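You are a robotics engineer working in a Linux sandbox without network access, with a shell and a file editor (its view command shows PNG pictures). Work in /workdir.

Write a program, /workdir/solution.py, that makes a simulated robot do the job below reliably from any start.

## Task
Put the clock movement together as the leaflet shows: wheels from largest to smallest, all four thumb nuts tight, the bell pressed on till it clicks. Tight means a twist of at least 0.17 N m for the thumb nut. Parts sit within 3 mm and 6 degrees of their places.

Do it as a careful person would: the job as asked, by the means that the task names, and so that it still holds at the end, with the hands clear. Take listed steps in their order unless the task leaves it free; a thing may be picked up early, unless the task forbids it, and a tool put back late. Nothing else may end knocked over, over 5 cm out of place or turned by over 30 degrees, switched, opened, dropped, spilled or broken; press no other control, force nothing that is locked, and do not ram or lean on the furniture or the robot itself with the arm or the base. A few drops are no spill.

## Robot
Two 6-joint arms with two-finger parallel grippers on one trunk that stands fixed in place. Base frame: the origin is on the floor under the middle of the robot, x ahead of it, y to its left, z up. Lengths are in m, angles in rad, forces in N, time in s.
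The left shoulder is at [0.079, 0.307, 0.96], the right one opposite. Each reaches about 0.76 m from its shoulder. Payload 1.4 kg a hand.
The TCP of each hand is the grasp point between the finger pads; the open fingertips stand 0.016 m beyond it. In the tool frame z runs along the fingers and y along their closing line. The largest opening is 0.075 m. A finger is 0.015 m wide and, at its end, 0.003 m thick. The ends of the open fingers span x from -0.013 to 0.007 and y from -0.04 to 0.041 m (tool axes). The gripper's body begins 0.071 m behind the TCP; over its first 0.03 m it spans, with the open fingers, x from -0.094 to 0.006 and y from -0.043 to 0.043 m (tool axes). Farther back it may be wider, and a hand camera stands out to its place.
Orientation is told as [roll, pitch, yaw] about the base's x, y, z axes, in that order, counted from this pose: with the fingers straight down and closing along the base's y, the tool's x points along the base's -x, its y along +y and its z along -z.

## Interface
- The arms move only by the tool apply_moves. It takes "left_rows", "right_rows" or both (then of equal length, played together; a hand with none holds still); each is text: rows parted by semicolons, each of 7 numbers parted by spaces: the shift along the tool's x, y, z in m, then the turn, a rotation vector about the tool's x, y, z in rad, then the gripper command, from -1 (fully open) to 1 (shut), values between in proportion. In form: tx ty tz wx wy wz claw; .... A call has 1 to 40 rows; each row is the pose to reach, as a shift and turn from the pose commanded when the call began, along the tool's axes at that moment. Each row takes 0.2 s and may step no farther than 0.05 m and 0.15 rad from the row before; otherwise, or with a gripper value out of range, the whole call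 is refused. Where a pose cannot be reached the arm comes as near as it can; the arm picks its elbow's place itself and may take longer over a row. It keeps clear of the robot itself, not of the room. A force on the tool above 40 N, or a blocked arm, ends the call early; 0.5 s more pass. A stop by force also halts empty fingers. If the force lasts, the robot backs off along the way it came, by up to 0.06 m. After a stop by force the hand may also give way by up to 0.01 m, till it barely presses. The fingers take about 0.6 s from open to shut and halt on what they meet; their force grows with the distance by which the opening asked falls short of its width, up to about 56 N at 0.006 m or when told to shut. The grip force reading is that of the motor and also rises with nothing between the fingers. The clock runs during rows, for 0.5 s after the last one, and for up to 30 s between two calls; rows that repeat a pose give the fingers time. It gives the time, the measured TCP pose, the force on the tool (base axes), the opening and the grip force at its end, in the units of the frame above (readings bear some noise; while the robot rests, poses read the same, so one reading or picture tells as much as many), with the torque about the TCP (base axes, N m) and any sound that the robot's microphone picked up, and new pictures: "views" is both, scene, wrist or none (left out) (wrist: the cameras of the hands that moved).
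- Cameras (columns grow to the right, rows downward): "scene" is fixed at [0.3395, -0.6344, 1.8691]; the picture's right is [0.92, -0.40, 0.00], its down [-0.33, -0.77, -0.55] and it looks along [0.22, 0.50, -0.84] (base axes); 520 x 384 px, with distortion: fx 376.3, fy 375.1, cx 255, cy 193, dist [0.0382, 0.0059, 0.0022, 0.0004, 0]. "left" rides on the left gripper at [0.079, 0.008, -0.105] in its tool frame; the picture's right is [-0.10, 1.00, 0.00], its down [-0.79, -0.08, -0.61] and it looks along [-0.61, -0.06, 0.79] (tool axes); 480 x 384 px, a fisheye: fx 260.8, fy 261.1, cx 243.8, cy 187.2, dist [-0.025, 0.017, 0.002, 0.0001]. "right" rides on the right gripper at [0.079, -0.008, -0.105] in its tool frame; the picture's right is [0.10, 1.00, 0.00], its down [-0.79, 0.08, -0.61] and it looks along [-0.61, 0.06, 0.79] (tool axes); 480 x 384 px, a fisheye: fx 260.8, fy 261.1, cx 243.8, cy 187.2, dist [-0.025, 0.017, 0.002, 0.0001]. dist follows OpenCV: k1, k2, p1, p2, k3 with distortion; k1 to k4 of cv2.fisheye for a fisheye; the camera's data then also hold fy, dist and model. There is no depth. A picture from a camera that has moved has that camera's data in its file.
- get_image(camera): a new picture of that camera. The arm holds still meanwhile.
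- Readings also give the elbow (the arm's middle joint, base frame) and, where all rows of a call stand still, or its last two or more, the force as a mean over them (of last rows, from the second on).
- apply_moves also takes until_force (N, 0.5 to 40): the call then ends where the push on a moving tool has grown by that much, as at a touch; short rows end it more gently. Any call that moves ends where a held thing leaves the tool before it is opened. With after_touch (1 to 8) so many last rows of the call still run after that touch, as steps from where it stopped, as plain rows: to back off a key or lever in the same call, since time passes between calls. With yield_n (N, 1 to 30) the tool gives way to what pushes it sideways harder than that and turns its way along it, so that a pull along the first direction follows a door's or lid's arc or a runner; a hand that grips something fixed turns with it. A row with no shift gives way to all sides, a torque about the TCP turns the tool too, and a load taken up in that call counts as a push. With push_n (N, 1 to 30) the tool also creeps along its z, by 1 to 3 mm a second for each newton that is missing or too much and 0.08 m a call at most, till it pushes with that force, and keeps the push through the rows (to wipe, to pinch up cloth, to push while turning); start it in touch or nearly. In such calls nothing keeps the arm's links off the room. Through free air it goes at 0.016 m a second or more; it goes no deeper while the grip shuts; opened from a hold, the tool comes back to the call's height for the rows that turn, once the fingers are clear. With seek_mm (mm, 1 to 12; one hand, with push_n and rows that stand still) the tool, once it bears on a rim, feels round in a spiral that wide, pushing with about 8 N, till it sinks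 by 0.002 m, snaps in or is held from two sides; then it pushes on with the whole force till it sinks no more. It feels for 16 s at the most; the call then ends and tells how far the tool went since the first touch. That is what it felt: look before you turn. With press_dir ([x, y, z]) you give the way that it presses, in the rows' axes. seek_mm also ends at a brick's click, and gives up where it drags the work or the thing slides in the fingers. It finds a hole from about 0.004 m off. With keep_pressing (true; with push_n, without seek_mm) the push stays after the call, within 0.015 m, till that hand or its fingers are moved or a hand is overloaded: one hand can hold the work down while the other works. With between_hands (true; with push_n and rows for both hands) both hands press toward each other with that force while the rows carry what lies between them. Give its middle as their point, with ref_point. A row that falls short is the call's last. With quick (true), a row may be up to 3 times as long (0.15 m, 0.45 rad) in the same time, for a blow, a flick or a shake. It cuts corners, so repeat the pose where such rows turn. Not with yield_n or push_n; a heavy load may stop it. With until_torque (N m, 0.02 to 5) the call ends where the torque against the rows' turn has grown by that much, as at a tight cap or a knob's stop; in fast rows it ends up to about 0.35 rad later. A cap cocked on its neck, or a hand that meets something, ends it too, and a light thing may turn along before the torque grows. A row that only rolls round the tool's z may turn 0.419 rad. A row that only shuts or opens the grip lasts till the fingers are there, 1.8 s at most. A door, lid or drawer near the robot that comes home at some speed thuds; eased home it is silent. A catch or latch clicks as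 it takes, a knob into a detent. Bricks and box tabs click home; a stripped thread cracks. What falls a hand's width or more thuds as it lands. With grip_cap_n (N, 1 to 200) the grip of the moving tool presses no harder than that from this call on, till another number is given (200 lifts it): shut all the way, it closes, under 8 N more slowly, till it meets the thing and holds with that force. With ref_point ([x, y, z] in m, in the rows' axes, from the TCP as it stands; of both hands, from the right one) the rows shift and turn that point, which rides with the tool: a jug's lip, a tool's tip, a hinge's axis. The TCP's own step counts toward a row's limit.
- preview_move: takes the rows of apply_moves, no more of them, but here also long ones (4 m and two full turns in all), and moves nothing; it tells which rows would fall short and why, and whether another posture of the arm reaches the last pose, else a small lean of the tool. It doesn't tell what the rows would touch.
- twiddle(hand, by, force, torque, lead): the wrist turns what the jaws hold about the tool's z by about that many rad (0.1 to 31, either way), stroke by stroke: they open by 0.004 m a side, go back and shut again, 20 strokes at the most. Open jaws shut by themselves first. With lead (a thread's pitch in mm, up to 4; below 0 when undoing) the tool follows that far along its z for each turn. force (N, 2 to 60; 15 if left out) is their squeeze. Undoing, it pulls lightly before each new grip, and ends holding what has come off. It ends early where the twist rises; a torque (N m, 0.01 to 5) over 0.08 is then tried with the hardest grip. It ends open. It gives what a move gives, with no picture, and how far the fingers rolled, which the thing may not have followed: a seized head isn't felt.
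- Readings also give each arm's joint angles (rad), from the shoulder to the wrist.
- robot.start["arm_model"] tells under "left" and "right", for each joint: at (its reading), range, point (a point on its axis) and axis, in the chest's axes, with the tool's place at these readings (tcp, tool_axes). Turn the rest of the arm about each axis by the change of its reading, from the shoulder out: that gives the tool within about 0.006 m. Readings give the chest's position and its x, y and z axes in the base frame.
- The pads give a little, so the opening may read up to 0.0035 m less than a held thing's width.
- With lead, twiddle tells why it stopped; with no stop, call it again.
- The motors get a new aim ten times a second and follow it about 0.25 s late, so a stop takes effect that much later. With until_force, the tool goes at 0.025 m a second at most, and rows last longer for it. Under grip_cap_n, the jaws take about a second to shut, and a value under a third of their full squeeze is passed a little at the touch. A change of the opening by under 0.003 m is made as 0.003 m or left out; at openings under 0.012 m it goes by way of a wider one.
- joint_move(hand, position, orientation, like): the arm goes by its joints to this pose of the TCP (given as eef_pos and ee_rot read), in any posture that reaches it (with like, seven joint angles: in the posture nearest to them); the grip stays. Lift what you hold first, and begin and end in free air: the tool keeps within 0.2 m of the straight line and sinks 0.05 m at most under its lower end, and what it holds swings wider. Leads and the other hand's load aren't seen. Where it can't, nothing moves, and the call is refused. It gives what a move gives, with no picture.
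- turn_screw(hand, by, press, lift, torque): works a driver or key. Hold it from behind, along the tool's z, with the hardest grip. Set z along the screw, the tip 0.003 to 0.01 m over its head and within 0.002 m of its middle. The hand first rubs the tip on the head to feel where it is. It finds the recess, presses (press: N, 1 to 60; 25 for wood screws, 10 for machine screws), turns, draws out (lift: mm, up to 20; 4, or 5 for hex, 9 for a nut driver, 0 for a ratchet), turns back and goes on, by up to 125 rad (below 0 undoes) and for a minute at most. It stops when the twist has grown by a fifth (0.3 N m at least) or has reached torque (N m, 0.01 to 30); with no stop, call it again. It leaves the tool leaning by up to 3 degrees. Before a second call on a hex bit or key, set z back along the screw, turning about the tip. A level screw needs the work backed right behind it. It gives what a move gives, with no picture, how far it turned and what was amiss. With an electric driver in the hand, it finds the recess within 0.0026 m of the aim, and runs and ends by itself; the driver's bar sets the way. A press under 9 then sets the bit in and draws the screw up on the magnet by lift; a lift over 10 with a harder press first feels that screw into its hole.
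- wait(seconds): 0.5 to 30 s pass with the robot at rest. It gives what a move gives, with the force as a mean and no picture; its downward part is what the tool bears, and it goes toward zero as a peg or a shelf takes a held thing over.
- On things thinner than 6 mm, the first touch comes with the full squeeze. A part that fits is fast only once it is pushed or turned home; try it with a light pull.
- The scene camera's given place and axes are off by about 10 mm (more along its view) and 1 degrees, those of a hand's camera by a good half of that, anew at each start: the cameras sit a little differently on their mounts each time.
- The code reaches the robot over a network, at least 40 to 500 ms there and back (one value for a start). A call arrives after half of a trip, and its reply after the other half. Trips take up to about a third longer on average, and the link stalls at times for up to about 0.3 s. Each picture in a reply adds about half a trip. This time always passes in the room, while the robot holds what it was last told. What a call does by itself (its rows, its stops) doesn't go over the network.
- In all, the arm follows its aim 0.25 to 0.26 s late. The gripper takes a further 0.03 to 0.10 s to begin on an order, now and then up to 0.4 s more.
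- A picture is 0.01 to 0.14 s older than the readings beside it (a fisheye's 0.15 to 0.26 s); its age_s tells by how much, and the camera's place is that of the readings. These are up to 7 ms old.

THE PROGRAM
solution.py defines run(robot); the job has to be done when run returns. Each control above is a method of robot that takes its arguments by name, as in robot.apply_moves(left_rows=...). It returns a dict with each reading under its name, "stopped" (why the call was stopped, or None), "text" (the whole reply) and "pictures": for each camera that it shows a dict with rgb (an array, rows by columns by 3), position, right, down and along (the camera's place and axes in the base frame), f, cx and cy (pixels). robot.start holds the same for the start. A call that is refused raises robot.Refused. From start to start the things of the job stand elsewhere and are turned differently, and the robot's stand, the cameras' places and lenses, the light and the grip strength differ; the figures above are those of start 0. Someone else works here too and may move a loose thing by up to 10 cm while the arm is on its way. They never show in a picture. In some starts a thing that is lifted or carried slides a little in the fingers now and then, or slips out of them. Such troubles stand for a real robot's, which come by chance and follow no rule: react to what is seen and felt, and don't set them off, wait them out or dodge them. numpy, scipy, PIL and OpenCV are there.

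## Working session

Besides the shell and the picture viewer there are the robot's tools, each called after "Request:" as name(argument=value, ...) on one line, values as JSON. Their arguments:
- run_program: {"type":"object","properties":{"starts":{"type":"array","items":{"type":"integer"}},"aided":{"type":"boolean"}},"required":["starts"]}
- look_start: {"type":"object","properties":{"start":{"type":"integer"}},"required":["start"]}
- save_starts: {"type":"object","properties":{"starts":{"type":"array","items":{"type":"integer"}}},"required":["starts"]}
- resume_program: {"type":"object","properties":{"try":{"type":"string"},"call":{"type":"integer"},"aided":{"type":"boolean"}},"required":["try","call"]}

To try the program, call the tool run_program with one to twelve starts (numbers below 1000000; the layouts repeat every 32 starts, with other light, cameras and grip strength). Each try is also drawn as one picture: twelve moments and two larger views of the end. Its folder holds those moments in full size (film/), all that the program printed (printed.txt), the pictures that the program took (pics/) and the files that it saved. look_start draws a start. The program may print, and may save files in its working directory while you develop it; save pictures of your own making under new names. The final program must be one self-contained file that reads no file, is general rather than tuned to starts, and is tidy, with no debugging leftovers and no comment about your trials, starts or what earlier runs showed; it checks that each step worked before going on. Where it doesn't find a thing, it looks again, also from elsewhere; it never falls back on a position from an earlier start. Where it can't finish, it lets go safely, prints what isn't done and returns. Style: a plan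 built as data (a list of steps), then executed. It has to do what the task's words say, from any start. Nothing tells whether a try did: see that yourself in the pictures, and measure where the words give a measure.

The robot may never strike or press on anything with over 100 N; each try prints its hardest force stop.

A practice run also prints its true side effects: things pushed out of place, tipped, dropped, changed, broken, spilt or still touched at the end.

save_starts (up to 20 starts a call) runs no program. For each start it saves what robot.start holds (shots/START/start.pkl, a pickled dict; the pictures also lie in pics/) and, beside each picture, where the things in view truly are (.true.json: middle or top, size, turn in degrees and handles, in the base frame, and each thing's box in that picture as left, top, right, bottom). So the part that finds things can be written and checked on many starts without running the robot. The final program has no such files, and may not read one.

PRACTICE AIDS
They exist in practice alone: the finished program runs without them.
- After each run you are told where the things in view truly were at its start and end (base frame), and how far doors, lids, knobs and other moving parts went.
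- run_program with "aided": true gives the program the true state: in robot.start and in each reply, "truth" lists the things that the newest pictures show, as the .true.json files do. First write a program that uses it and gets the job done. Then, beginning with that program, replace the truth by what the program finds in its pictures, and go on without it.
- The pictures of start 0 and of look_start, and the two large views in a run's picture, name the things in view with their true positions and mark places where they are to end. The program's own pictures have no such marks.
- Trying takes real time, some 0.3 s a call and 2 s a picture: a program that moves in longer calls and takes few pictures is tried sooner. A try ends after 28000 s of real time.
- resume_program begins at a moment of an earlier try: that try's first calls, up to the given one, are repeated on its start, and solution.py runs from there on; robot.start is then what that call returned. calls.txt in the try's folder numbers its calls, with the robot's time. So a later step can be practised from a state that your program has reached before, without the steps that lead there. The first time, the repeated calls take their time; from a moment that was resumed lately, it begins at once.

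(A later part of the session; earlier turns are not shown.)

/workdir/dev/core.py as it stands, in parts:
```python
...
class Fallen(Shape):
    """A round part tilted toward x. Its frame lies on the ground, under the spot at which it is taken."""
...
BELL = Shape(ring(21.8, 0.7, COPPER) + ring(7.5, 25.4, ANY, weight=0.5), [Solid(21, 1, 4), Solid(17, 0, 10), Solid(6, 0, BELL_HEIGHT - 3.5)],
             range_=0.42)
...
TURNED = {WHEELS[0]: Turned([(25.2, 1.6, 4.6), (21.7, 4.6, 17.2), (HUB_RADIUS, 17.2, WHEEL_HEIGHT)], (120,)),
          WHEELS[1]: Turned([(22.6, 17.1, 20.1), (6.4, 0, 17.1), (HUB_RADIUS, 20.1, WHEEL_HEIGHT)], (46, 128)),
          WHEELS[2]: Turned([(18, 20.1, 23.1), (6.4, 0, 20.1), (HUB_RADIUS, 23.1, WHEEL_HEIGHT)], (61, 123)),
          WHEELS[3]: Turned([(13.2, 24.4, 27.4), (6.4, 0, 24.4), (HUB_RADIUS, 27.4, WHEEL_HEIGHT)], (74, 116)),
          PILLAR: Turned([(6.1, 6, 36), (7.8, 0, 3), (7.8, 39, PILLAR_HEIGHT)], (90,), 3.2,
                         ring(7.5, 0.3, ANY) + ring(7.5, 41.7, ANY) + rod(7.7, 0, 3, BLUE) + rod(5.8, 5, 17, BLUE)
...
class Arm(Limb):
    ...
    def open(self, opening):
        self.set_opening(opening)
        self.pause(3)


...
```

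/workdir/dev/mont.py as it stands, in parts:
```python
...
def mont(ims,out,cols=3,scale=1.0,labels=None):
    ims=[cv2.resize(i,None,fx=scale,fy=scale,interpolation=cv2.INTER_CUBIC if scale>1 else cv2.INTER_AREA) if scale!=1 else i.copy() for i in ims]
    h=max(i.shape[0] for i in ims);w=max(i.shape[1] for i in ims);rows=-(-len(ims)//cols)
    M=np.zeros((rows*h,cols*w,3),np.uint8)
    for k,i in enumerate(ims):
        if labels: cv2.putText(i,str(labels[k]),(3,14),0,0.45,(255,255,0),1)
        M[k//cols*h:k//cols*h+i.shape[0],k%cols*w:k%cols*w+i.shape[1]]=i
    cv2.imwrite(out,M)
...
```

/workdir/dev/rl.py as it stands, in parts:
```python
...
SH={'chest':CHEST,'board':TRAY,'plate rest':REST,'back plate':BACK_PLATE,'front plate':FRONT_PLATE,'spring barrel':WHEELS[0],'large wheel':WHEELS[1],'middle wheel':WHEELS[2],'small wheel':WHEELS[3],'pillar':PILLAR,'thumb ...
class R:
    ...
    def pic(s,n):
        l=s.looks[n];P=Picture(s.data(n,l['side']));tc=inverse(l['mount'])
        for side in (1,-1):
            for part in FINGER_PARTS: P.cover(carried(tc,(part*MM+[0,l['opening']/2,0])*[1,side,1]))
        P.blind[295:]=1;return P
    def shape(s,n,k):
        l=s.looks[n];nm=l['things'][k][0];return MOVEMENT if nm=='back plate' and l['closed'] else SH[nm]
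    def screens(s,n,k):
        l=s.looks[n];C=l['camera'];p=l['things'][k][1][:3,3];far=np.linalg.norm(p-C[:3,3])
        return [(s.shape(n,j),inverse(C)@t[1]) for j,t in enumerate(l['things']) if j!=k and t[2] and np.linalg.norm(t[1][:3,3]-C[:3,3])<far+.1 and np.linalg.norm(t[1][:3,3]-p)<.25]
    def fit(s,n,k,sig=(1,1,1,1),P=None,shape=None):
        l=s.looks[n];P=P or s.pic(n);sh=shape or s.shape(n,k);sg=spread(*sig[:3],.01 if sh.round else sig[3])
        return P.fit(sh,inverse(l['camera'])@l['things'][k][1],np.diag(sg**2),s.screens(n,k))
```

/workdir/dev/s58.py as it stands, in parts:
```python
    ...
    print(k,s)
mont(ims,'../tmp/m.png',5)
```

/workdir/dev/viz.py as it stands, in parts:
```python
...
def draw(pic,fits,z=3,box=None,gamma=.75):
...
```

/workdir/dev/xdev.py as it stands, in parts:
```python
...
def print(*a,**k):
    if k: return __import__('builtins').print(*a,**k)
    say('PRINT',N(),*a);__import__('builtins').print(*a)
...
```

```bash
cd /workdir/runs; for s in 157 135; do echo == $s; awk '/STEP 16/{p=1} p' 023_start$s/log.txt | grep -v stock | cut -c1-210 | head -48; done
```

```text
== 157
STEP 16 1571 t3922 real7931 press the bell on
  PICK 1571 bell right t8 take20 give39 c0.3 [ 528.8 -130.9  759.7]
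    look 1573 r bb:93 prr:50 bb:70 tnn:84 tnn:72 play [ 0.1  2.6 -0.4] 
    look 1574 r bpl:50 prr:46- bb:85 bb:14- tnn:53 tnn:65 play [-0.6  1.7 -0.7] 
    look 1575 r bpl:47 prr:46- bb:89 bb:20- tnn:51 tnn:69 play [-0.3  1.  -0.7] 
PRINT 1576 Trouble with "press the bell on": the bell is not where it was
  LOOKFOR 1580 bell
  FOUND 1583 est [ 513.1 -177.4  759.9] tilt 0 yaw -0 true [ 522. -187.  774.] tilt 0
  PICK 1583 bell right t8 take15 give39 c0.3 [ 513.1 -177.4  759.9]
    look 1584 r prr:82 bb:74 tnn:80 tnn:72 play [-0.4 -0.5 -0. ] 
    look 1585 r prr:68 bpl:42- bb:73 tnn:54 play [-0.5  0.5 -1.6] 
    look 1586 r prr:75 bb:65 play [-0.1  0.8 -1.6] 
    look 1587 r prr:76 bb:70 play [ 0.   0.7 -1.3] 
   centre 1587 [0.  0.1 0.5]
    look 1588 r prr:76 bb:72 play [-0.1  0.3 -1.3] true [366.   1.   0.] tilt 0 yaw 10.0 est [362.6   6.1   1.7]
    look 1590 r prr:66 bpl:42- bb:55 play [ 0.1 -0.2  0.6] true [369.  -8.  27.] tilt 2 yaw 10.0 est [366.8  -3.3  28.4]
  picked 1590 open 13.9 pinch [-0.9  0.2 11.8] true [369.  -8.  27.] tilt 2 yaw 10.0 est [366.8  -3.3  28.4]
  SETDOWN 1590 [412.1 -12.4 760. ]
    look 1592 r bb:94 prr:83 bb:81 play [ 0.1 -1.9  0.5] true [ 207. -112.   24.] tilt 3 yaw 34.0 est [ 205.  -106.8   30.1]
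    look 1593 r bb:93 prr:83 bb:82 play [ 1.3 -1.1  0.3] true [ 211. -117.    2.] tilt 0 yaw 35.0 est [ 216.1 -114.6    4.9]
   SINK 1597 2.5 F [-2.  -2.   3.3]
    look 1600 r bb:93 prr:79 bb:77 play [-0.1 -0.4  0.3] 
  PICK 1600 bell left t14 take-42 give-13 c2.1 [414.6 -14.4 760.1]
    look 1602 l prr:59 bpl:65- bb:65 tnn:83 tnn:62 play [ 0.   0.3 -0.1] 
    look 1603 l prr:49 bb:86 bb:69 play [ 0.3 -0.1  1.5] 
    look 1604 l prr:51 bb:84 bb:67 play [-0.2 -0.8  0.6] 
    look 1605 l prr:52 bb:84- bb:71 play [-0.1 -0.2  0.2] 
    look 1612 l prr:54 bb:86- bb:73 play [-0.1 -0.7  0.1] 
   centre 1612 [-1.   0.3 -1.2]
    look 1613 l prr:51 bb:86- bb:68 play [ 0.3 -0.3  0.2] true [ 211. -117.    0.] tilt 0 yaw 34.0 est [ 210.5 -113.3   -1.4]
    look 1615 l prr:48 bb:86 bb:54 play [ 0.1 -1.   1.2] true [ 205. -127.   24.] tilt 3 yaw 34.0 est [ 205.  -122.9   22.9]
  picked 1615 open 13.7 pinch [-2.7  0.3 10.8] true [ 205. -127.   24.] tilt 3 yaw 34.0 est [ 205.  -122.9   22.9]
    look 1616 l bpl:57 tnn:24- tnn:74 tnn:82 tnn:87 bb:39- play [-0.6 -2.3 -1.4] true [  1.   4. 139.] tilt 3 yaw 62.0 est [  2.3   5.4 140.1]
    look 1617 l bpl:59 tnn:33- tnn:76 tnn:83 tnn:89 bb:35- play [-0.3  0.  -0.6] true [ -2.   2. 108.] tilt 3 yaw 63.0 est [ -1.8   2.5 108.9]
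    look 1618 l bpl:57 tnn:32- tnn:76 tnn:84 tnn:88 bb:33- play [-0.5 -0.5 -0.6] true [ -0.   1. 106.] tilt 3 yaw 63.0 est [ -0.1   1.9 106.6]
   aim 1618 [-0.3  0.4  0. ]
   SINK 1622 -9.1 F [-3.6  1.8 -0.2]
    look 1623 l bpl:55 bb:91 tnn:43 tnn:70 tnn:86 tnn:86 bb:41- play [-0.5 -0.1 -0.7] true [ 0.  0. 87.] tilt 1 yaw 63.0 est [ 0.4  0.9 86.3]
  over 1623 [0.4 0.9 1.3] seat [ 0.  0. 85.] true [ 0.  0. 87.] tilt 1 yaw 63.0 est [ 0.4  0.9 86.3]
    look 1625 l bpl:56 bb:91 tnn:26- tnn:64 tnn:78 tnn:85 bb:37- play [-0.3  0.1 -0.4] true [ 0.  0. 86.] tilt 1 yaw 63.0 est [ 0.3  1.3 85.6]
  lowered 1625 [0.3 1.3 0.6] F [-4.6  0.5 -0.9] open 13.7 true [ 0.  0. 86.] tilt 1 yaw 63.0 est [ 0.3  1.3 85.6]
    look 1628 l bpl:58 prr:49 bb:39- tnn:41- tnn:82 tnn:87 tnn:86 play [ 0.7 -0.1  1.3] 
  MOUNTED 1628 [ 0. -0.  0.] true [ 0.  0. 86.] tilt 0 yaw 63.0 est [ 0. -0. 85.]
    look 1629 l bpl:56 bb:23- tnn:54 tnn:73 tnn:88 tnn:86 play [0.3 0.1 0.7] 
    look 1630 l bpl:55 bb:29- tnn:59 tnn:78 tnn:90 tnn:87 play [0.2 0.1 0.5] 
PRINT 1631 Trouble with "press the bell on": the bell is not where it was
  LOOKFOR 1635 bell
  fallen? 1638 3 False est [552.7 183.7 760. ] tilt 0 yaw 0
== 135
STEP 16 974 t2826 real6235 press the bell on
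  PICK 974 bell right t8 take-39 give30 c1.2 [ 414.3 -584.   759.9]
    look 976 r prr:82 bb:82 play [-0.2  0.3  0.6] 
    look 977 r bb:79 play [ 0.2 -0.2  0.1] 
    look 978 r bb:79 play [ 0.3 -0.5  0.1] 
    look 979 r bb:84 play [ 0.2 -0.7 -0. ] 
   centre 979 [-0.1 -1.4 -0. ]
    look 980 r bb:85 play [-0. -0.  0.] true [ 455. -207.    0.] tilt 1 yaw 52.0 est [ 453.6 -206.7   -2.4]
    look 982 r bb:81 play [0. 0. 0.] true [ 449. -210.   28.] tilt 2 yaw 52.0 est [ 447.8 -210.2   26.8]
  picked 982 open 13.6 pinch [-0.6  0.3 11.8] true [ 449. -210.   28.] tilt 2 yaw 52.0 est [ 447.8 -210.2   26.8]
    look 983 r bpl:49 bb:85 prr:61 tnn:46 tnn:74 tnn:80 bb:52 tnn:75 play [ 1.   0.3 -0.3] true [  2.   2. 127.] tilt 1 yaw 121.0 est [  1.5   3.7 125. ]
    look 984 r bpl:51 bb:83 prr:47 tnn:52 tnn:76 tnn:80 bb:45- tnn:82 play [ 0.4  0.2 -0. ] true [ -0.   4. 113.] tilt 1 yaw 121.0 est [ -0.4   5.8 110.9]
    look 985 r bpl:52 bb:84 prr:40- tnn:52 tnn:72 tnn:78 bb:42- tnn:82 play [ 0.1  0.6 -0.2] true [ -1.   1. 107.] tilt 1 yaw 121.0 est [ -1.1   2.3 104.9]
    look 990 r bpl:54 bb:86 prr:46- tnn:52 tnn:78 tnn:80 bb:44- tnn:87 play [-0.2  0.6 -0.2] true [  0.   1. 107.] tilt 1 yaw 122.0 est [ -0.3   2.5 104.8]
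   aim 990 [0.  0.1 0. ]
   SINK 997 -11.3 F [-1.1  0.2  0.3]
    look 998 r bpl:53 bb:87 prr:31- tnn:75 tnn:83 tnn:85 bb:48 tnn:54 play [-0.   0.2  0. ] true [ 1. -0. 86.] tilt 1 yaw 121.0 est [ 0.3  0.3 83.4]
  over 998 [ 0.3  0.3 -1.6] seat [ 0.  0. 85.] true [ 1. -0. 86.] tilt 1 yaw 121.0 est [ 0.3  0.3 83.4]
    look 1000 r bpl:52 bb:88 prr:31- tnn:71 tnn:69 tnn:87 bb:45- tnn:57 play [-0.1 -0.1  0.1] true [ 1. -0. 86.] tilt 1 yaw 121.0 est [ 0.2  0.5 83.4]
  lowered 1000 [ 0.2  0.5 -1.6] F [0.9 1.2 1.4] open 13.6 true [ 1. -0. 86.] tilt 1 yaw 121.0 est [ 0.2  0.5 83.4]
    look 1003 r bb:93 bpl:53 prr:63- bb:48 tnn:22- tnn:53 tnn:25- tnn:46 play [ 0.1 -0.7 -0.4] 
  MOUNTED 1003 [-0.9 -0.  -3.8] true [ 1. -0. 86.] tilt 0 yaw 121.0 est [-0.9 -0.  81.2]
    look 1004 r bb:91 bpl:47 prr:58 bb:36- tnn:81 tnn:75 tnn:89 tnn:50 play [-0.9 -1.1 -0. ] 
    look 1005 r bb:92 bpl:44 prr:54 bb:37- tnn:79 tnn:68 tnn:87 tnn:47 play [-0.5 -0.7 -0.1] 
    look 1007 r bb:92 bpl:54 prr:33- bb:30- tnn:77 tnn:81 tnn:86 tnn:44 play [-0.3 -0.8  0. ] 
    look 1008 r bb:92 bpl:52 prr:35- bb:32- tnn:81 tnn:78 tnn:86 tnn:44 play [-0.2 -0.4 -0. ] 
PRINT 1009 Trouble with "press the bell on": the bell is not where it was
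  LOOKFOR 1013 bell
  FOUND 1016 est [428.  -85.1 842.5] tilt 0 yaw -67 true [412. -79. 860.] tilt 0
  MOUNTED 1016 [-0.9  0.3 -3.9] true [ 1. -0. 86.] tilt 0 yaw 121.0 est [-0.9  0.3 81.1]
    look 1017 r bb:92 bpl:48 prr:62 bb:36- tnn:76 tnn:49 tnn:77 tnn:85 play [-0.1 -0.8  0.3] 
    look 1018 r bb:93 bpl:47 prr:66 bb:36- tnn:47 tnn:80 tnn:77 tnn:88 play [-0.1 -0.6  0.2] 
    look 1020 r bb:92 bpl:54 prr:33- bb:31- tnn:70 tnn:77 tnn:85 play [ 0.1  0.8 -0. ] 
    look 1021 r bb:92 bpl:54 prr:34- bb:26- tnn:72 tnn:78 tnn:85 play [0.3 0.1 0. ] 
PRINT 1022 Trouble with "press the bell on": the bell is not where it was
  LOOKFOR 1026 bell
  fallen? 1029 3 False est [428.  -85.3 760. ] tilt 0 yaw 0
  fallen? 1043 15 False est [428.  -85.3 760. ] tilt 0 yaw 0
  fallen? 1057 27 False est [428.  -85.3 760. ] tilt 0 yaw 0
  fallen? 1071 39 False est [428.  -85.3 760. ] tilt 0 yaw 0
PRINT 1071 Trouble with "press the bell on": the bell was not found
  LOOKFOR 1075 bell
  fallen? 1078 3 False est [428.  -85.3 760. ] tilt 0 yaw 0
  fallen? 1092 15 False est [428.  -85.3 760. ] tilt 0 yaw 0
  fallen? 1106 27 False est [428.  -85.3 760. ] tilt 0 yaw 0
  fallen? 1120 39 True est [419.8 -66.6 791. ] tilt 125 yaw -165
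  FOUND 1120 est [419.8 -66.6 791. ] tilt 125 yaw -165 true [412. -79. 860.] tilt 0
  ROLL 1120 est [419.8 -66.6 791. ] tilt 125 yaw -165 true [412. -79. 860.] tilt 0
```

```bash
cd /workdir/dev; cat viz.py mont.py; cat > s60.py <<'E'
from rl import *
import sys
ims=[]
for run,ns in (('023_start157',(1604,1617,1628,1629,1630)),('023_start135',(979,1003,1004,1005,1008)),('023_start132',None),('023_start130',None)):
    r=R(run)
    if ns is None: ns=sorted(r.looks)[-5:]
    for n in ns:
        l=r.looks[n];k=[t[0] for t in l['things']].index('bell');P=r.pic(n);f=r.fit(n,k,P=P);ims.append(draw(P,[f],4,(45,40)));print(run,n,'%.2f'%f.score,end='; ')
mont(ims,'../tmp/m.png',5)
E
python s60.py
```

```text
import cv2,numpy as np
from mont import mont
def draw(pic,fits,z=3,box=None,gamma=.75):
    a=pic.rgb[...,::-1];a=(255*(a/max(150,np.percentile(a,99.5))).clip(0,1)**gamma).astype(np.uint8)
    im=cv2.resize(a,None,fx=z,fy=z,interpolation=cv2.INTER_CUBIC);U=[]
    for f in fits:
        d=f.detail
        for uv,w,g in zip(d['pixels'],d['weight'],d['agrees']):
            if w>0:
                p=((uv+.5)*z-.5)*8;cv2.circle(im,(int(p[0]),int(p[1])),7 if z<3 else 9,(0,255,0) if g>.4 else (255,0,255),-1,cv2.LINE_AA,3);U.append(uv)
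    if box is None: return im
    if len(box)==2:
        c=((np.min(U,0)+np.max(U,0))/2).astype(int) if U else np.array([240,100]);x=int(np.clip(c[0]-box[0]//2,0,480-box[0]));y=int(np.clip(c[1]-box[1]//2,0,384-box[1]));box=(x,y,x+box[0],y+box[1])
    return im[int(box[1]*z):int(box[3]*z),int(box[0]*z):int(box[2]*z)]
import sys,cv2,numpy as np
def mont(ims,out,cols=3,scale=1.0,labels=None):
    ims=[cv2.resize(i,None,fx=scale,fy=scale,interpolation=cv2.INTER_CUBIC if scale>1 else cv2.INTER_AREA) if scale!=1 else i.copy() for i in ims]
    h=max(i.shape[0] for i in ims);w=max(i.shape[1] for i in ims);rows=-(-len(ims)//cols)
    M=np.zeros((rows*h,cols*w,3),np.uint8)
    for k,i in enumerate(ims):
        if labels: cv2.putText(i,str(labels[k]),(3,14),0,0.45,(255,255,0),1)
        M[k//cols*h:k//cols*h+i.shape[0],k%cols*w:k%cols*w+i.shape[1]]=i
    cv2.imwrite(out,M)
if __name__=='__main__':
    fs=sys.argv[3:];mont([cv2.imread(f) for f in fs],'/workdir/tmp/m.png',int(sys.argv[1]),float(sys.argv[2]),[f.split('/')[-1] for f in fs])
023_start157 1604 0.72; 023_start157 1617 0.37; 023_start157 1628 0.43; 023_start157 1629 0.43; 023_start157 1630 0.41; 023_start135 979 0.84; 023_start135 1003 0.49; 023_start135 1004 0.47; 023_start135 1005 0.41; 023_start135 1008 0.50; 023_start132 994 0.59; 023_start132 997 0.60; 023_start132 998 0.59; 023_start132 999 0.53; 023_start132 1000 0.56; 023_start130 1155 0.48; 023_start130 1156 0.49; 023_start130 1158 0.52; 023_start130 1159 0.53; 023_start130 1161 0.51; 
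```

View /workdir/tmp/m.png

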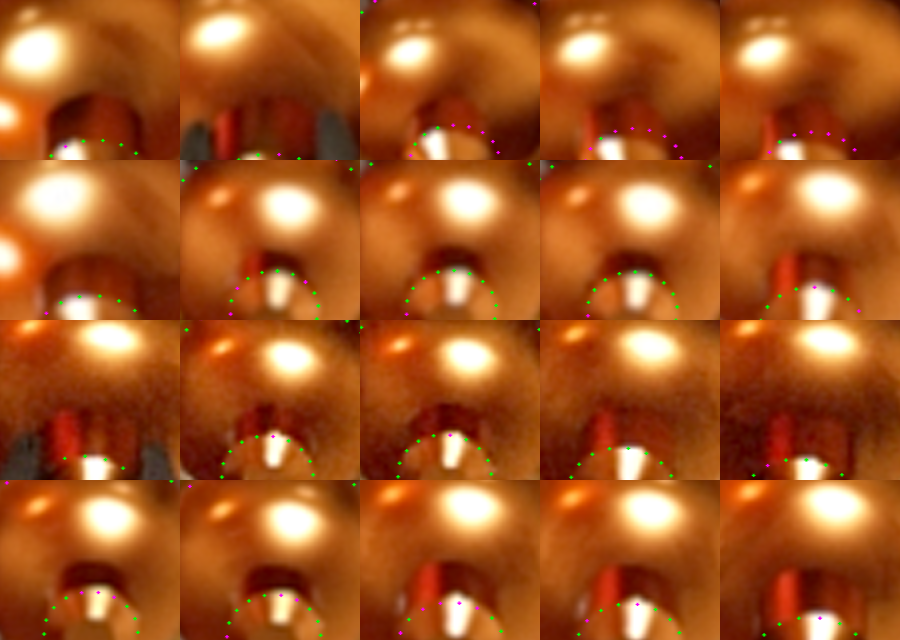

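```bash
cd /workdir/dev; sed -i 's/draw(P,\[f\],4,(45,40))/draw(P,[f],2,(150,130))/' s60.py; python s60.py >/dev/null
```

```text
(no output)
```

View /workdir/tmp/m.png

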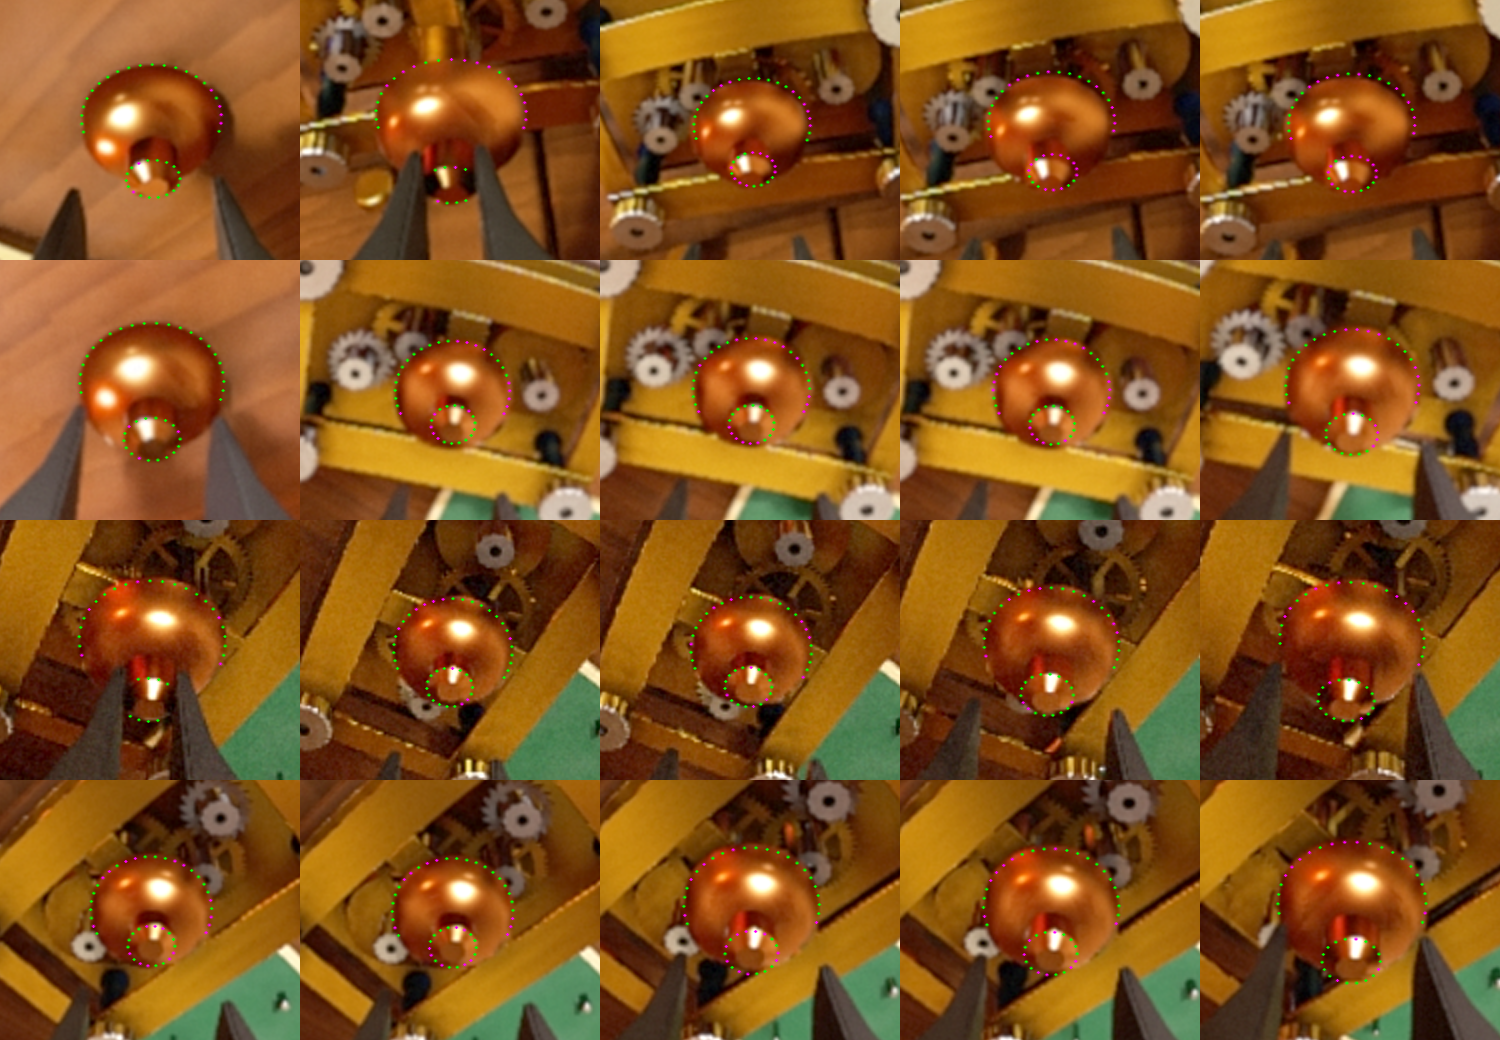

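```bash
cd /workdir/dev; cat > s61.py <<'E'
from rl import *
import glob,os,core
D={'bench':[],'move':[]};F=[]
for d in sorted(glob.glob('/workdir/runs/023_*')+['/workdir/runs/020_start104','/workdir/runs/020_start96','/workdir/runs/020_start99','/workdir/runs/020_start119','/workdir/runs/019_start65','/workdir/runs/019_start84']):
    r=R(os.path.basename(d));st=[s['n'] for k,s in r.states if k==16]
    if not st: continue
    for n in [n for n in sorted(r.looks) if n>st[0]][:22]:
        l=r.looks[n];k=[t[0] for t in l['things']].index('bell');t=l['things'][k]
        if not t[2] or t[3] is None or (l.get('tilts') and l['tilts'][k]): continue
        P=r.pic(n);f=r.fit(n,k,P=P);dd=f.detail;use=(dd['weight']>0)&(BELL.group==0)
        if use.sum()<12 or f.score<.33: continue
        px,nm=dd['pixels'][use],dd['normal'][use]
        g=lambda w:cv2.remap(P.colours,(px+nm*w)[None].astype(np.float32),None,cv2.INTER_CUBIC)[0]
        rise=np.stack([(g(w+1)-g(w-1))/2 for w in (-.5,0,.5)],1)
        key='move' if t[1][2,3]>.83 and np.linalg.norm(t[1][:2,3]-l['things'][3][1][:2,3])<.03 else 'bench'
        D[key].append(rise);F.append((key,os.path.basename(d),n,k))
pickle.dump((D,F),open('../tmp/bell.pkl','wb'))
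def sc(R_,T):
    s=(R_@T).max(1).clip(0);return np.mean(s**2/(s**2+.03**2))
for T in ([.4,-.4,-.6],[1,-1,0],[1.2,-1.2,0],[1.2,-1,-.3],[1,-.8,-.4],[1.3,-1.5,.2],[1,-1.2,.2],[1.2,-1.3,-.1],[1.5,-1.5,-.1],[1.4,-1.2,-.3]):
    print(T,*['%s mean %.2f p10 %.2f'%(k,np.mean(v),np.percentile(v,10)) for k in D for v in [[sc(x,np.array(T)) for x in D[k]]]])
E
python s61.py
```

```text
[0.4, -0.4, -0.6] bench mean 0.94 p10 0.86 move mean 0.76 p10 0.64
[1, -1, 0] bench mean 0.94 p10 0.90 move mean 0.84 p10 0.77
[1.2, -1.2, 0] bench mean 0.96 p10 0.92 move mean 0.87 p10 0.80
[1.2, -1, -0.3] bench mean 0.96 p10 0.93 move mean 0.88 p10 0.83
[1, -0.8, -0.4] bench mean 0.96 p10 0.92 move mean 0.86 p10 0.80
[1.3, -1.5, 0.2] bench mean 0.96 p10 0.92 move mean 0.86 p10 0.78
[1, -1.2, 0.2] bench mean 0.94 p10 0.88 move mean 0.81 p10 0.72
[1.2, -1.3, -0.1] bench mean 0.96 p10 0.93 move mean 0.86 p10 0.79
[1.5, -1.5, -0.1] bench mean 0.97 p10 0.95 move mean 0.90 p10 0.83
[1.4, -1.2, -0.3] bench mean 0.97 p10 0.95 move mean 0.90 p10 0.85
```

```bash
cd /workdir/runs; echo == 156; awk '/STEP 5 /{p=1} /STEP 7 /{p=0} p' 023_start156/log.txt | grep -v stock | cut -c1-230 | head -70
```

```text
== 156
STEP 5 238 t673 real1442 put the middle wheel on its pin
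  PICK 238 middle wheel left t8 take-10 give-115 c3.3 [542.3 210.7 767.8]
    look 239 l bpl:71 bb:89 mw:72 sww:57 lww:65 pp:61 pp:77 pp:64 pp:69 sb:43- play [-0.8 -0.3 -1.2] 
    look 240 l bb:91 mw:72 sww:69 pp:73 pp:71 pp:75 pp:71 play [ 0.4 -0.4  0.1] 
    look 241 l bb:89 mw:66 sww:72 pp:74 pp:74 pp:66 tnn:59 pp:72 play [ 0.5 -0.1 -0.5] 
    look 242 l bb:90 mw:61 sww:67 pp:68 pp:76 pp:52 tnn:48 play [ 0.2 -0.5 -0.2] 
    look 246 l bb:90 mw:60 sww:67 pp:69 pp:57 pp:77 tnn:60 play [ 0.4  0.  -0.4] 
   centre 246 [-0.5  0.7 -0.6]
    look 247 l bb:90 sww:66 pp:69 pp:64 pp:75 mw:68 tnn:60 play [ 0.4  0.  -0.3] true [ 197. -121.    8.] tilt 0 yaw -102.0 est [ 195.2 -121.5    5.2]
    look 249 l bb:92 sww:70 pp:74 mw:65 pp:75 pp:81 pp:72 play [0.9 0.6 2.1] true [ 198. -119.   44.] tilt 1 yaw -102.0 est [ 196.4 -118.3   38.8]
  picked 249 open 12.8 pinch [-2.   0.2 11. ] true [ 198. -119.   44.] tilt 1 yaw -102.0 est [ 196.4 -118.3   38.8]
    look 250 l bpl:56 fpp:65 prr:40- lww:55 mw:51 tnn:76 sb:23- play [ 0.7  1.3 -1.1] true [ 19. -14. 120.] tilt 2 yaw 154.0 est [ 17.4 -17.  122.5]
    look 251 l bpl:47 fpp:62 prr:38- tnn:79 mw:44- sb:29- play [ 0.2 -0.4 -0.2] true [ 18. -11.  74.] tilt 2 yaw 153.0 est [19.9 -8.5 80.1]
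    look 252 l bpl:48 fpp:55 prr:63 mw:37- tnn:22- sb:20- play [0.3 0.4 0.3] true [ 13. -17.  74.] tilt 3 yaw 153.0 est [ 13.7 -12.3  67.6]
    look 253 l bpl:46- fpp:55 prr:59 tnn:75 mw:34- lww:30- play [-0.   0.3  0.2] true [ 16. -16.  81.] tilt 3 yaw 153.0 est [  8.6 -20.6  74. ]
    look 254 l bpl:47- fpp:63 prr:41- mw:34- tnn:74 lww:24- play [ 0.1 -0.1 -0.1] true [ 16. -16.  81.] tilt 3 yaw 153.0 est [  7.8 -19.7  74.7]
    look 256 l bpl:48 fpp:51 prr:31- tnn:76 mw:49 sb:52 play [ 0.7 -1.  -1.3] true [25. -9. 79.] tilt 1 yaw 153.0 est [24.  -8.9 80.2]
    look 257 l bpl:46- fpp:61 prr:39- tnn:78 mw:46- sb:36- lww:17- play [-0.1 -0.3 -0.7] true [ 18. -12.  79.] tilt 2 yaw 153.0 est [ 19.6 -10.7  85.8]
    look 258 l bpl:47- fpp:62 prr:43- tnn:77 mw:46- sb:29- lww:21- play [-0.  -0.1 -0.3] true [ 18. -12.  79.] tilt 2 yaw 153.0 est [21.4 -9.7 88.2]
    look 261 l bpl:47- fpp:59 prr:37- mw:36- tnn:76 lww:25- sb:16- play [ 0.  -0.3 -0.5] true [ 12. -18.  79.] tilt 4 yaw 153.0 est [ 14.8 -14.9  89.3]
    look 262 l bpl:45- fpp:60 prr:36- mw:36- tnn:76 lww:24- sb:16- play [ 0.1 -0.3 -0.4] true [ 12. -18.  79.] tilt 4 yaw 153.0 est [ 14.8 -14.4  89.7]
    look 268 l bpl:38- fpp:61 prr:33- mw:36- tnn:73 lww:21- sb:11- play [-0.3  0.1 -0.4] true [ 12. -18.  78.] tilt 4 yaw 152.0 est [ 14.7 -15.6  89.2]
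    look 269 l bpl:35- fpp:61 prr:38- mw:35- tnn:75 lww:28- sb:15- play [ 0.1 -0.2 -0.3] true [ 12. -18.  78.] tilt 4 yaw 152.0 est [ 15.1 -15.   89.4]
PRINT 270 Trouble with "put the middle wheel on its pin": the back plate is not where it was
  LOOKFOR 273 back plate
  FOUND 277 est [438.4   5.9 760.5] tilt 0 yaw 95 true [437.   0. 803.] tilt 0
    look 279 l bpl:47- fpp:59 prr:30- lww:21- mw:46- tnn:83 sb:15- play [-0.8  1.3 -0.1] true [ 15. -17. 119.] tilt 4 yaw 154.0 est [ 15.5 -15.9 129.6]
    look 280 l bpl:44- fpp:59 prr:31- lww:20- mw:46- tnn:83 sb:15- play [-0.7  1.2  0.1] true [ 15. -17. 119.] tilt 4 yaw 154.0 est [ 15.2 -15.9 129.4]
    look 282 l bpl:42- fpp:60 prr:39- tnn:76 mw:35- sb:23- lww:7- play [ 0.6 -0.4  0.4] true [ 17. -14.  72.] tilt 3 yaw 153.0 est [ 18.4 -11.3  81.7]
    look 283 l bpl:42- fpp:59 prr:58 tnn:76 mw:36- sb:16- lww:40- play [0.1 0.  0. ] true [ 17. -14.  72.] tilt 3 yaw 153.0 est [ 16.8 -13.5  78.9]
    look 285 l bpl:47 fpp:59 tnn:78 mw:38- sb:28- lww:33- play [ 0.7 -0.5  1.1] true [ 16. -14.  67.] tilt 4 yaw 154.0 est [ 12.2 -12.9  71.4]
    look 286 l bpl:45- fpp:58 prr:57 tnn:80 mw:39- sb:26- play [ 0.6 -0.4 -0.8] true [ 20. -14.  70.] tilt 2 yaw 153.0 est [ 18.5 -13.9  74.4]
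    look 287 l bpl:41- fpp:57 prr:59 tnn:79 mw:41- sb:28- play [ 0.   0.2 -1. ] true [ 20. -14.  70.] tilt 2 yaw 153.0 est [ 19.5 -12.3  77.2]
    look 289 l bpl:45- fpp:62 prr:63 tnn:75 mw:36- sb:32- play [-0.1  0.6 -1.2] true [ 16. -14.  65.] tilt 4 yaw 153.0 est [ 16.2 -11.2  74.1]
    look 290 l bpl:44- fpp:64 prr:52 tnn:74 mw:36- sb:21- lww:16- play [ 0.2  0.5 -0.4] true [ 16. -14.  65.] tilt 4 yaw 153.0 est [15.7 -9.9 76.4]
    look 296 l bpl:43- fpp:62 prr:64 tnn:71 mw:35- sb:23- play [ 0.3  0.1 -0.5] true [ 18. -16.  67.] tilt 3 yaw 153.0 est [ 17.  -12.2  77.2]
    look 297 l bpl:41- fpp:62 prr:60 tnn:67 mw:34- sb:19- lww:16- play [ 0.1  0.2 -0.4] true [ 18. -16.  67.] tilt 3 yaw 153.0 est [ 17.3 -11.   79.5]
    look 302 l bpl:40- fpp:58 prr:56 tnn:73 mw:36- sb:10- lww:15- play [ 0.3 -0.1 -0.1] true [ 17. -18.  67.] tilt 4 yaw 153.0 est [ 16.7 -13.5  79.5]
    look 303 l bpl:34- fpp:58 prr:59 tnn:75 mw:35- sb:10- lww:12- play [ 0.2  0.  -0.1] true [ 17. -18.  67.] tilt 4 yaw 153.0 est [ 16.9 -13.5  79.7]
PRINT 304 Trouble with "put the middle wheel on its pin": the back plate is not where it was
  LOOKFOR 307 back plate
  FOUND 311 est [438.3   5.7 760.5] tilt 0 yaw 95 true [437.   0. 803.] tilt 0
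    look 313 l bpl:21- fpp:61 prr:57 lww:19- mw:43- tnn:77 sb:20- play [-1.7  2.1 -0.2] true [ 15. -20. 118.] tilt 5 yaw 153.0 est [ 13.2 -16.8 130.9]
    look 314 l bpl:33- fpp:62 prr:57 lww:19- mw:43- tnn:80 sb:19- play [-1.3  1.8 -0.1] true [ 15. -20. 118.] tilt 5 yaw 153.0 est [ 12.8 -16.7 130.8]
PRINT 315 Trouble with "put the middle wheel on its pin": the back plate is not where it was
  LOOKFOR 318 back plate
  FOUND 322 est [438.1   5.7 760.5] tilt 0 yaw 95 true [437.   0. 803.] tilt 0
    look 324 l bpl:34- fpp:61 prr:57 lww:20- mw:44- tnn:82 sb:21- play [-1.   1.3  0.1] true [ 19. -19. 118.] tilt 4 yaw 153.0 est [ 17.1 -15.9 129.6]
    look 325 l bpl:38- fpp:62 prr:57 lww:22- mw:45- tnn:81 sb:23- play [-0.9  0.9 -0.2] true [ 19. -19. 118.] tilt 4 yaw 153.0 est [ 17.  -15.5 130.1]
    look 327 l bpl:37- fpp:55 prr:56 tnn:69 mw:35- sb:10- play [ 1.3 -1.3  0.1] true [ 20. -16.  66.] tilt 4 yaw 152.0 est [ 19.5 -12.   78.2]
    look 328 l bpl:39- fpp:54 prr:57 tnn:69 mw:33- sb:6- play [ 1.2 -1.  -0.1] true [ 20. -16.  66.] tilt 4 yaw 152.0 est [ 20.  -12.2  78.2]
    look 330 l bpl:41- fpp:51 prr:57 tnn:71 mw:36- sb:6- play [ 1.  -0.9 -0.2] true [ 17. -17.  65.] tilt 4 yaw 153.0 est [ 17.5 -12.5  76.6]
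    look 331 l bpl:40- fpp:53 prr:57 tnn:72 mw:36- sb:7- play [ 0.7 -0.6 -0.2] true [ 17. -17.  65.] tilt 4 yaw 152.0 est [ 17.5 -12.6  76.6]
    look 337 l bpl:38- fpp:62 prr:57 tnn:76 mw:37- sb:4- lww:13- play [ 0.4 -0.1 -0.3] true [ 16. -17.  67.] tilt 4 yaw 152.0 est [ 16.4 -12.9  79.2]
    look 338 l bpl:41- fpp:62 prr:60 tnn:78 mw:38- sb:5- lww:13- play [ 0.2 -0.1 -0.3] true [ 16. -17.  67.] tilt 4 yaw 152.0 est [ 16.4 -12.9  79.3]
    look 344 l bpl:33- fpp:60 prr:58 tnn:77 mw:36- sb:6- lww:12- play [ 0.3 -0.2 -0.1] true [ 15. -17.  66.] tilt 4 yaw 152.0 est [ 16.1 -13.3  77.7]
    look 345 l bpl:36- fpp:60 prr:59 tnn:77 mw:36- sb:7- lww:13- play [ 0.3 -0.2 -0.1] true [ 15. -17.  66.] tilt 4 yaw 152.0 est [ 16.2 -13.3  77.7]
   aim 346 [0.2 0.2 0. ]
   SINK 352 -9.3 F [-0.6  0.6  0.4]
    look 353 l bpl:39- fpp:60 prr:67 tnn:79 mw:40- sb:21- play [ 1.3 -0.2 -0.1] true [ 16. -18.  44.] tilt 3 yaw 152.0 est [ 17.9 -13.5  55.2]
  over 353 [-0.4 -3.8 24.2] seat [18.2 -9.7 31. ] true [ 16. -18.  44.] tilt 3 yaw 152.0 est [ 17.9 -13.5  55.2]
    look 358 l bpl:39- fpp:65 prr:61- tnn:80 mw:40- sb:16- play [ 0.9 -0.  -0.1] true [ 16. -18.  42.] tilt 4 yaw 153.0 est [ 16.6 -15.6  51.8]
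PRINT 358 Trouble with "put the middle wheel on its pin": the middle wheel is stuck on its pin
    look 362 l bpl:36- fpp:59 prr:64- lww:22- mw:45- tnn:83 sb:18- play [-1.5  1.4 -0.4] true [ 13. -20. 120.] tilt 4 yaw 153.0 est [ 11.4 -16.7 131.6]
    look 363 l bpl:47- fpp:61 prr:63- lww:23- mw:46- tnn:85 sb:14- play [-1.2  0.8 -0.3] true [ 13. -20. 120.] tilt 4 yaw 153.0 est [ 11.1 -16.1 131.4]
    look 365 l bpl:40- fpp:59 prr:61- tnn:75 mw:36- sb:24- play [ 0.5 -0.8  0.1] true [ 19. -15.  68.] tilt 3 yaw 152.0 est [ 20.2 -11.9  78. ]
    look 366 l bpl:39- fpp:58 prr:61- tnn:76 mw:36- sb:15- play [ 0.4 -0.7 -0.1] true [ 19. -15.  68.] tilt 3 yaw 152.0 est [ 20.4 -11.9  78.2]
    look 368 l bpl:37- fpp:60 prr:60- tnn:74 mw:38- sb:4- lww:12- play [ 0.3 -0.2 -0.2] true [ 15. -17.  67.] tilt 4 yaw 153.0 est [ 15.6 -13.7  77.9]
    look 369 l bpl:42- fpp:62 prr:57- tnn:76 mw:37- sb:4- lww:11- play [ 0.3 -0.3 -0.3] true [ 15. -17.  67.] tilt 4 yaw 153.0 est [ 15.9 -13.7  78.1]
   aim 370 [0.5 0.1 0. ]
```

```bash
cd /workdir/dev; cat > s62.py <<'E'
from rl import *
import sys
r=R(sys.argv[1]);ims=[]
for n in map(int,sys.argv[2:]):
    l=r.looks[n];P=r.pic(n);F=[]
    for k,t in enumerate(l['things']):
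        if t[3] is not None and t[0]!='chest':
            sh=r.shape(n,k) if not (l.get('tilts') and l['tilts'][k] is not None) else Fallen(TURNED[SH[t[0]]],l['tilts'][k])
            F.append(P.fit(sh,t[3][1],np.eye(6)*1e-12,r.screens(n,k)))
    ims.append(draw(P,F,2,(40,0,440,300)))
mont(ims,'../tmp/m.png',2,labels=sys.argv[2:])
E
python s62.py 023_start156 239 250 251 256; awk '/STEP 3 /{p=1} /STEP 5 /{p=0} p' ../runs/023_start156/log.txt | grep -v stock | cut -c1-200 | grep -E "PICK|over|MOUNT|true" | head -24
```

```text
  PICK 178 spring barrel left t11 take-2 give-41 c1.6 [558.1 285.1 767.4]
    look 187 l bb:87 lww:82 mw:66 sww:75 sb:71 pp:59 pp:63 pp:68 pp:74 play [0.2 0.1 0.2] true [ 267. -141.    8.] tilt 0 yaw -102.0 est [ 265.7 -140.4    7.3]
    look 189 l bb:88 lww:84 mw:72 sww:78 sb:70 pp:66 pp:76 pp:69 pp:76 play [ 1.2 -0.4  5.2] true [ 268. -133.   35.] tilt 3 yaw -102.0 est [ 267.1 -130.5   29.4]
  picked 189 open 13.1 pinch [-0.9  0.  12.9] true [ 268. -133.   35.] tilt 3 yaw -102.0 est [ 267.1 -130.5   29.4]
    look 190 l bpl:70 fpp:68 sww:67 sb:60 tnn:46 mw:75 play [-1.3  0.9 -1.4] true [-29.   3. 133.] tilt 3 yaw -141.0 est [-29.5   1.7 137.2]
    look 191 l bpl:75 fpp:69 sb:55 tnn:43 tnn:44 sww:55 play [-2.2  1.  -1.4] true [-36.  -2.  70.] tilt 1 yaw -141.0 est [-37.8  -4.3  74.2]
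    look 192 l bpl:71 fpp:64 sb:56 tnn:49 tnn:43 sww:49 play [-0.5  0.7  0.5] true [-36.  -1.  71.] tilt 1 yaw -141.0 est [-36.   -2.1  72.6]
    look 194 l bpl:75 fpp:71 sb:57 tnn:76 tnn:46 sww:60 play [-0.7  0.3  0.2] true [-37.  -3.  72.] tilt 1 yaw -141.0 est [-37.7  -4.   73.7]
    look 202 l bpl:69 fpp:66 prr:31- sb:49 tnn:67 play [-0.7 -0.3 -0.5] true [-35.  -2.  53.] tilt 1 yaw -141.0 est [-35.5  -1.4  55. ]
  over 202 [ 0.4  0.6 24. ] seat [-35.9  -2.   31. ] true [-35.  -2.  53.] tilt 1 yaw -141.0 est [-35.5  -1.4  55. ]
    look 207 l bpl:64 fpp:66 sb:50 tnn:73 play [ 0.2 -0.4 -0.7] true [-36.  -2.  31.] tilt 1 yaw -143.0 est [-36.2  -1.3  32.5]
  lowered 207 [-0.3  0.7  1.5] F [ 1.9 -1.8  3.6] open 13.1 true [-36.  -2.  31.] tilt 1 yaw -143.0 est [-36.2  -1.3  32.5]
  MOUNTED 210 [-0.4 -0.2  0.7] true [-36.  -2.  31.] tilt 0 yaw -143.0 est [-36.3  -2.2  31.7]
  PICK 210 large wheel left t11 take6 give-39 c1.6 [571.9 357.5 767.3]
    look 219 l bb:92 lww:70 pp:69 pp:59 mw:71 play [ 0.3 -0.2 -0.5] true [ 342. -162.    8.] tilt 0 yaw -104.0 est [ 339.1 -162.9    3.5]
    look 221 l bb:82 mw:75 lww:62 pp:72 pp:68 pp:74 play [-3.   0.5  1.1] true [ 341. -150.   33.] tilt 2 yaw -104.0 est [ 338.9 -155.7   29.6]
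  picked 221 open 12.2 pinch [-2.3  0.1 12.5] true [ 341. -150.   33.] tilt 2 yaw -104.0 est [ 338.9 -155.7   29.6]
    look 222 l bpl:73 fpp:63 sww:69 sb:47 lww:59 mw:80 tnn:47 play [-0.2  0.9 -0.2] true [ -3.  12. 122.] tilt 2 yaw -149.0 est [ -3.5   9.4 123.4]
    look 223 l bpl:68 fpp:60 sww:70 lww:52 tnn:77 sb:26- play [-0.2  0.3 -0.4] true [-5.  9. 80.] tilt 4 yaw -150.0 est [-6.7  7.8 81.3]
    look 224 l bpl:70 fpp:61 sww:65 lww:57 tnn:78 sb:27- play [ 0.   0.1 -0.2] true [-5.  9. 75.] tilt 4 yaw -150.0 est [-6.4  7.4 76.3]
    look 231 l bpl:66 fpp:66 lww:53 sww:66 tnn:82 play [-0.  -0.4 -0.5] true [-3. 11. 56.] tilt 2 yaw -150.0 est [-4.6 10.3 56.7]
  over 231 [-0.2 -0.3 25.7] seat [-4.3 10.6 31. ] true [-3. 11. 56.] tilt 2 yaw -150.0 est [-4.6 10.3 56.7]
    look 235 l bpl:65 fpp:62 lww:54 tnn:77 play [ 0.4 -0.6 -1.1] true [-4. 10. 30.] tilt 2 yaw -150.0 est [-5.5 10.5 31.4]
  lowered 235 [-1.1 -0.1  0.4] F [0.2 0.  2.7] open 12.2 true [-4. 10. 30.] tilt 2 yaw -150.0 est [-5.5 10.5 31.4]
```

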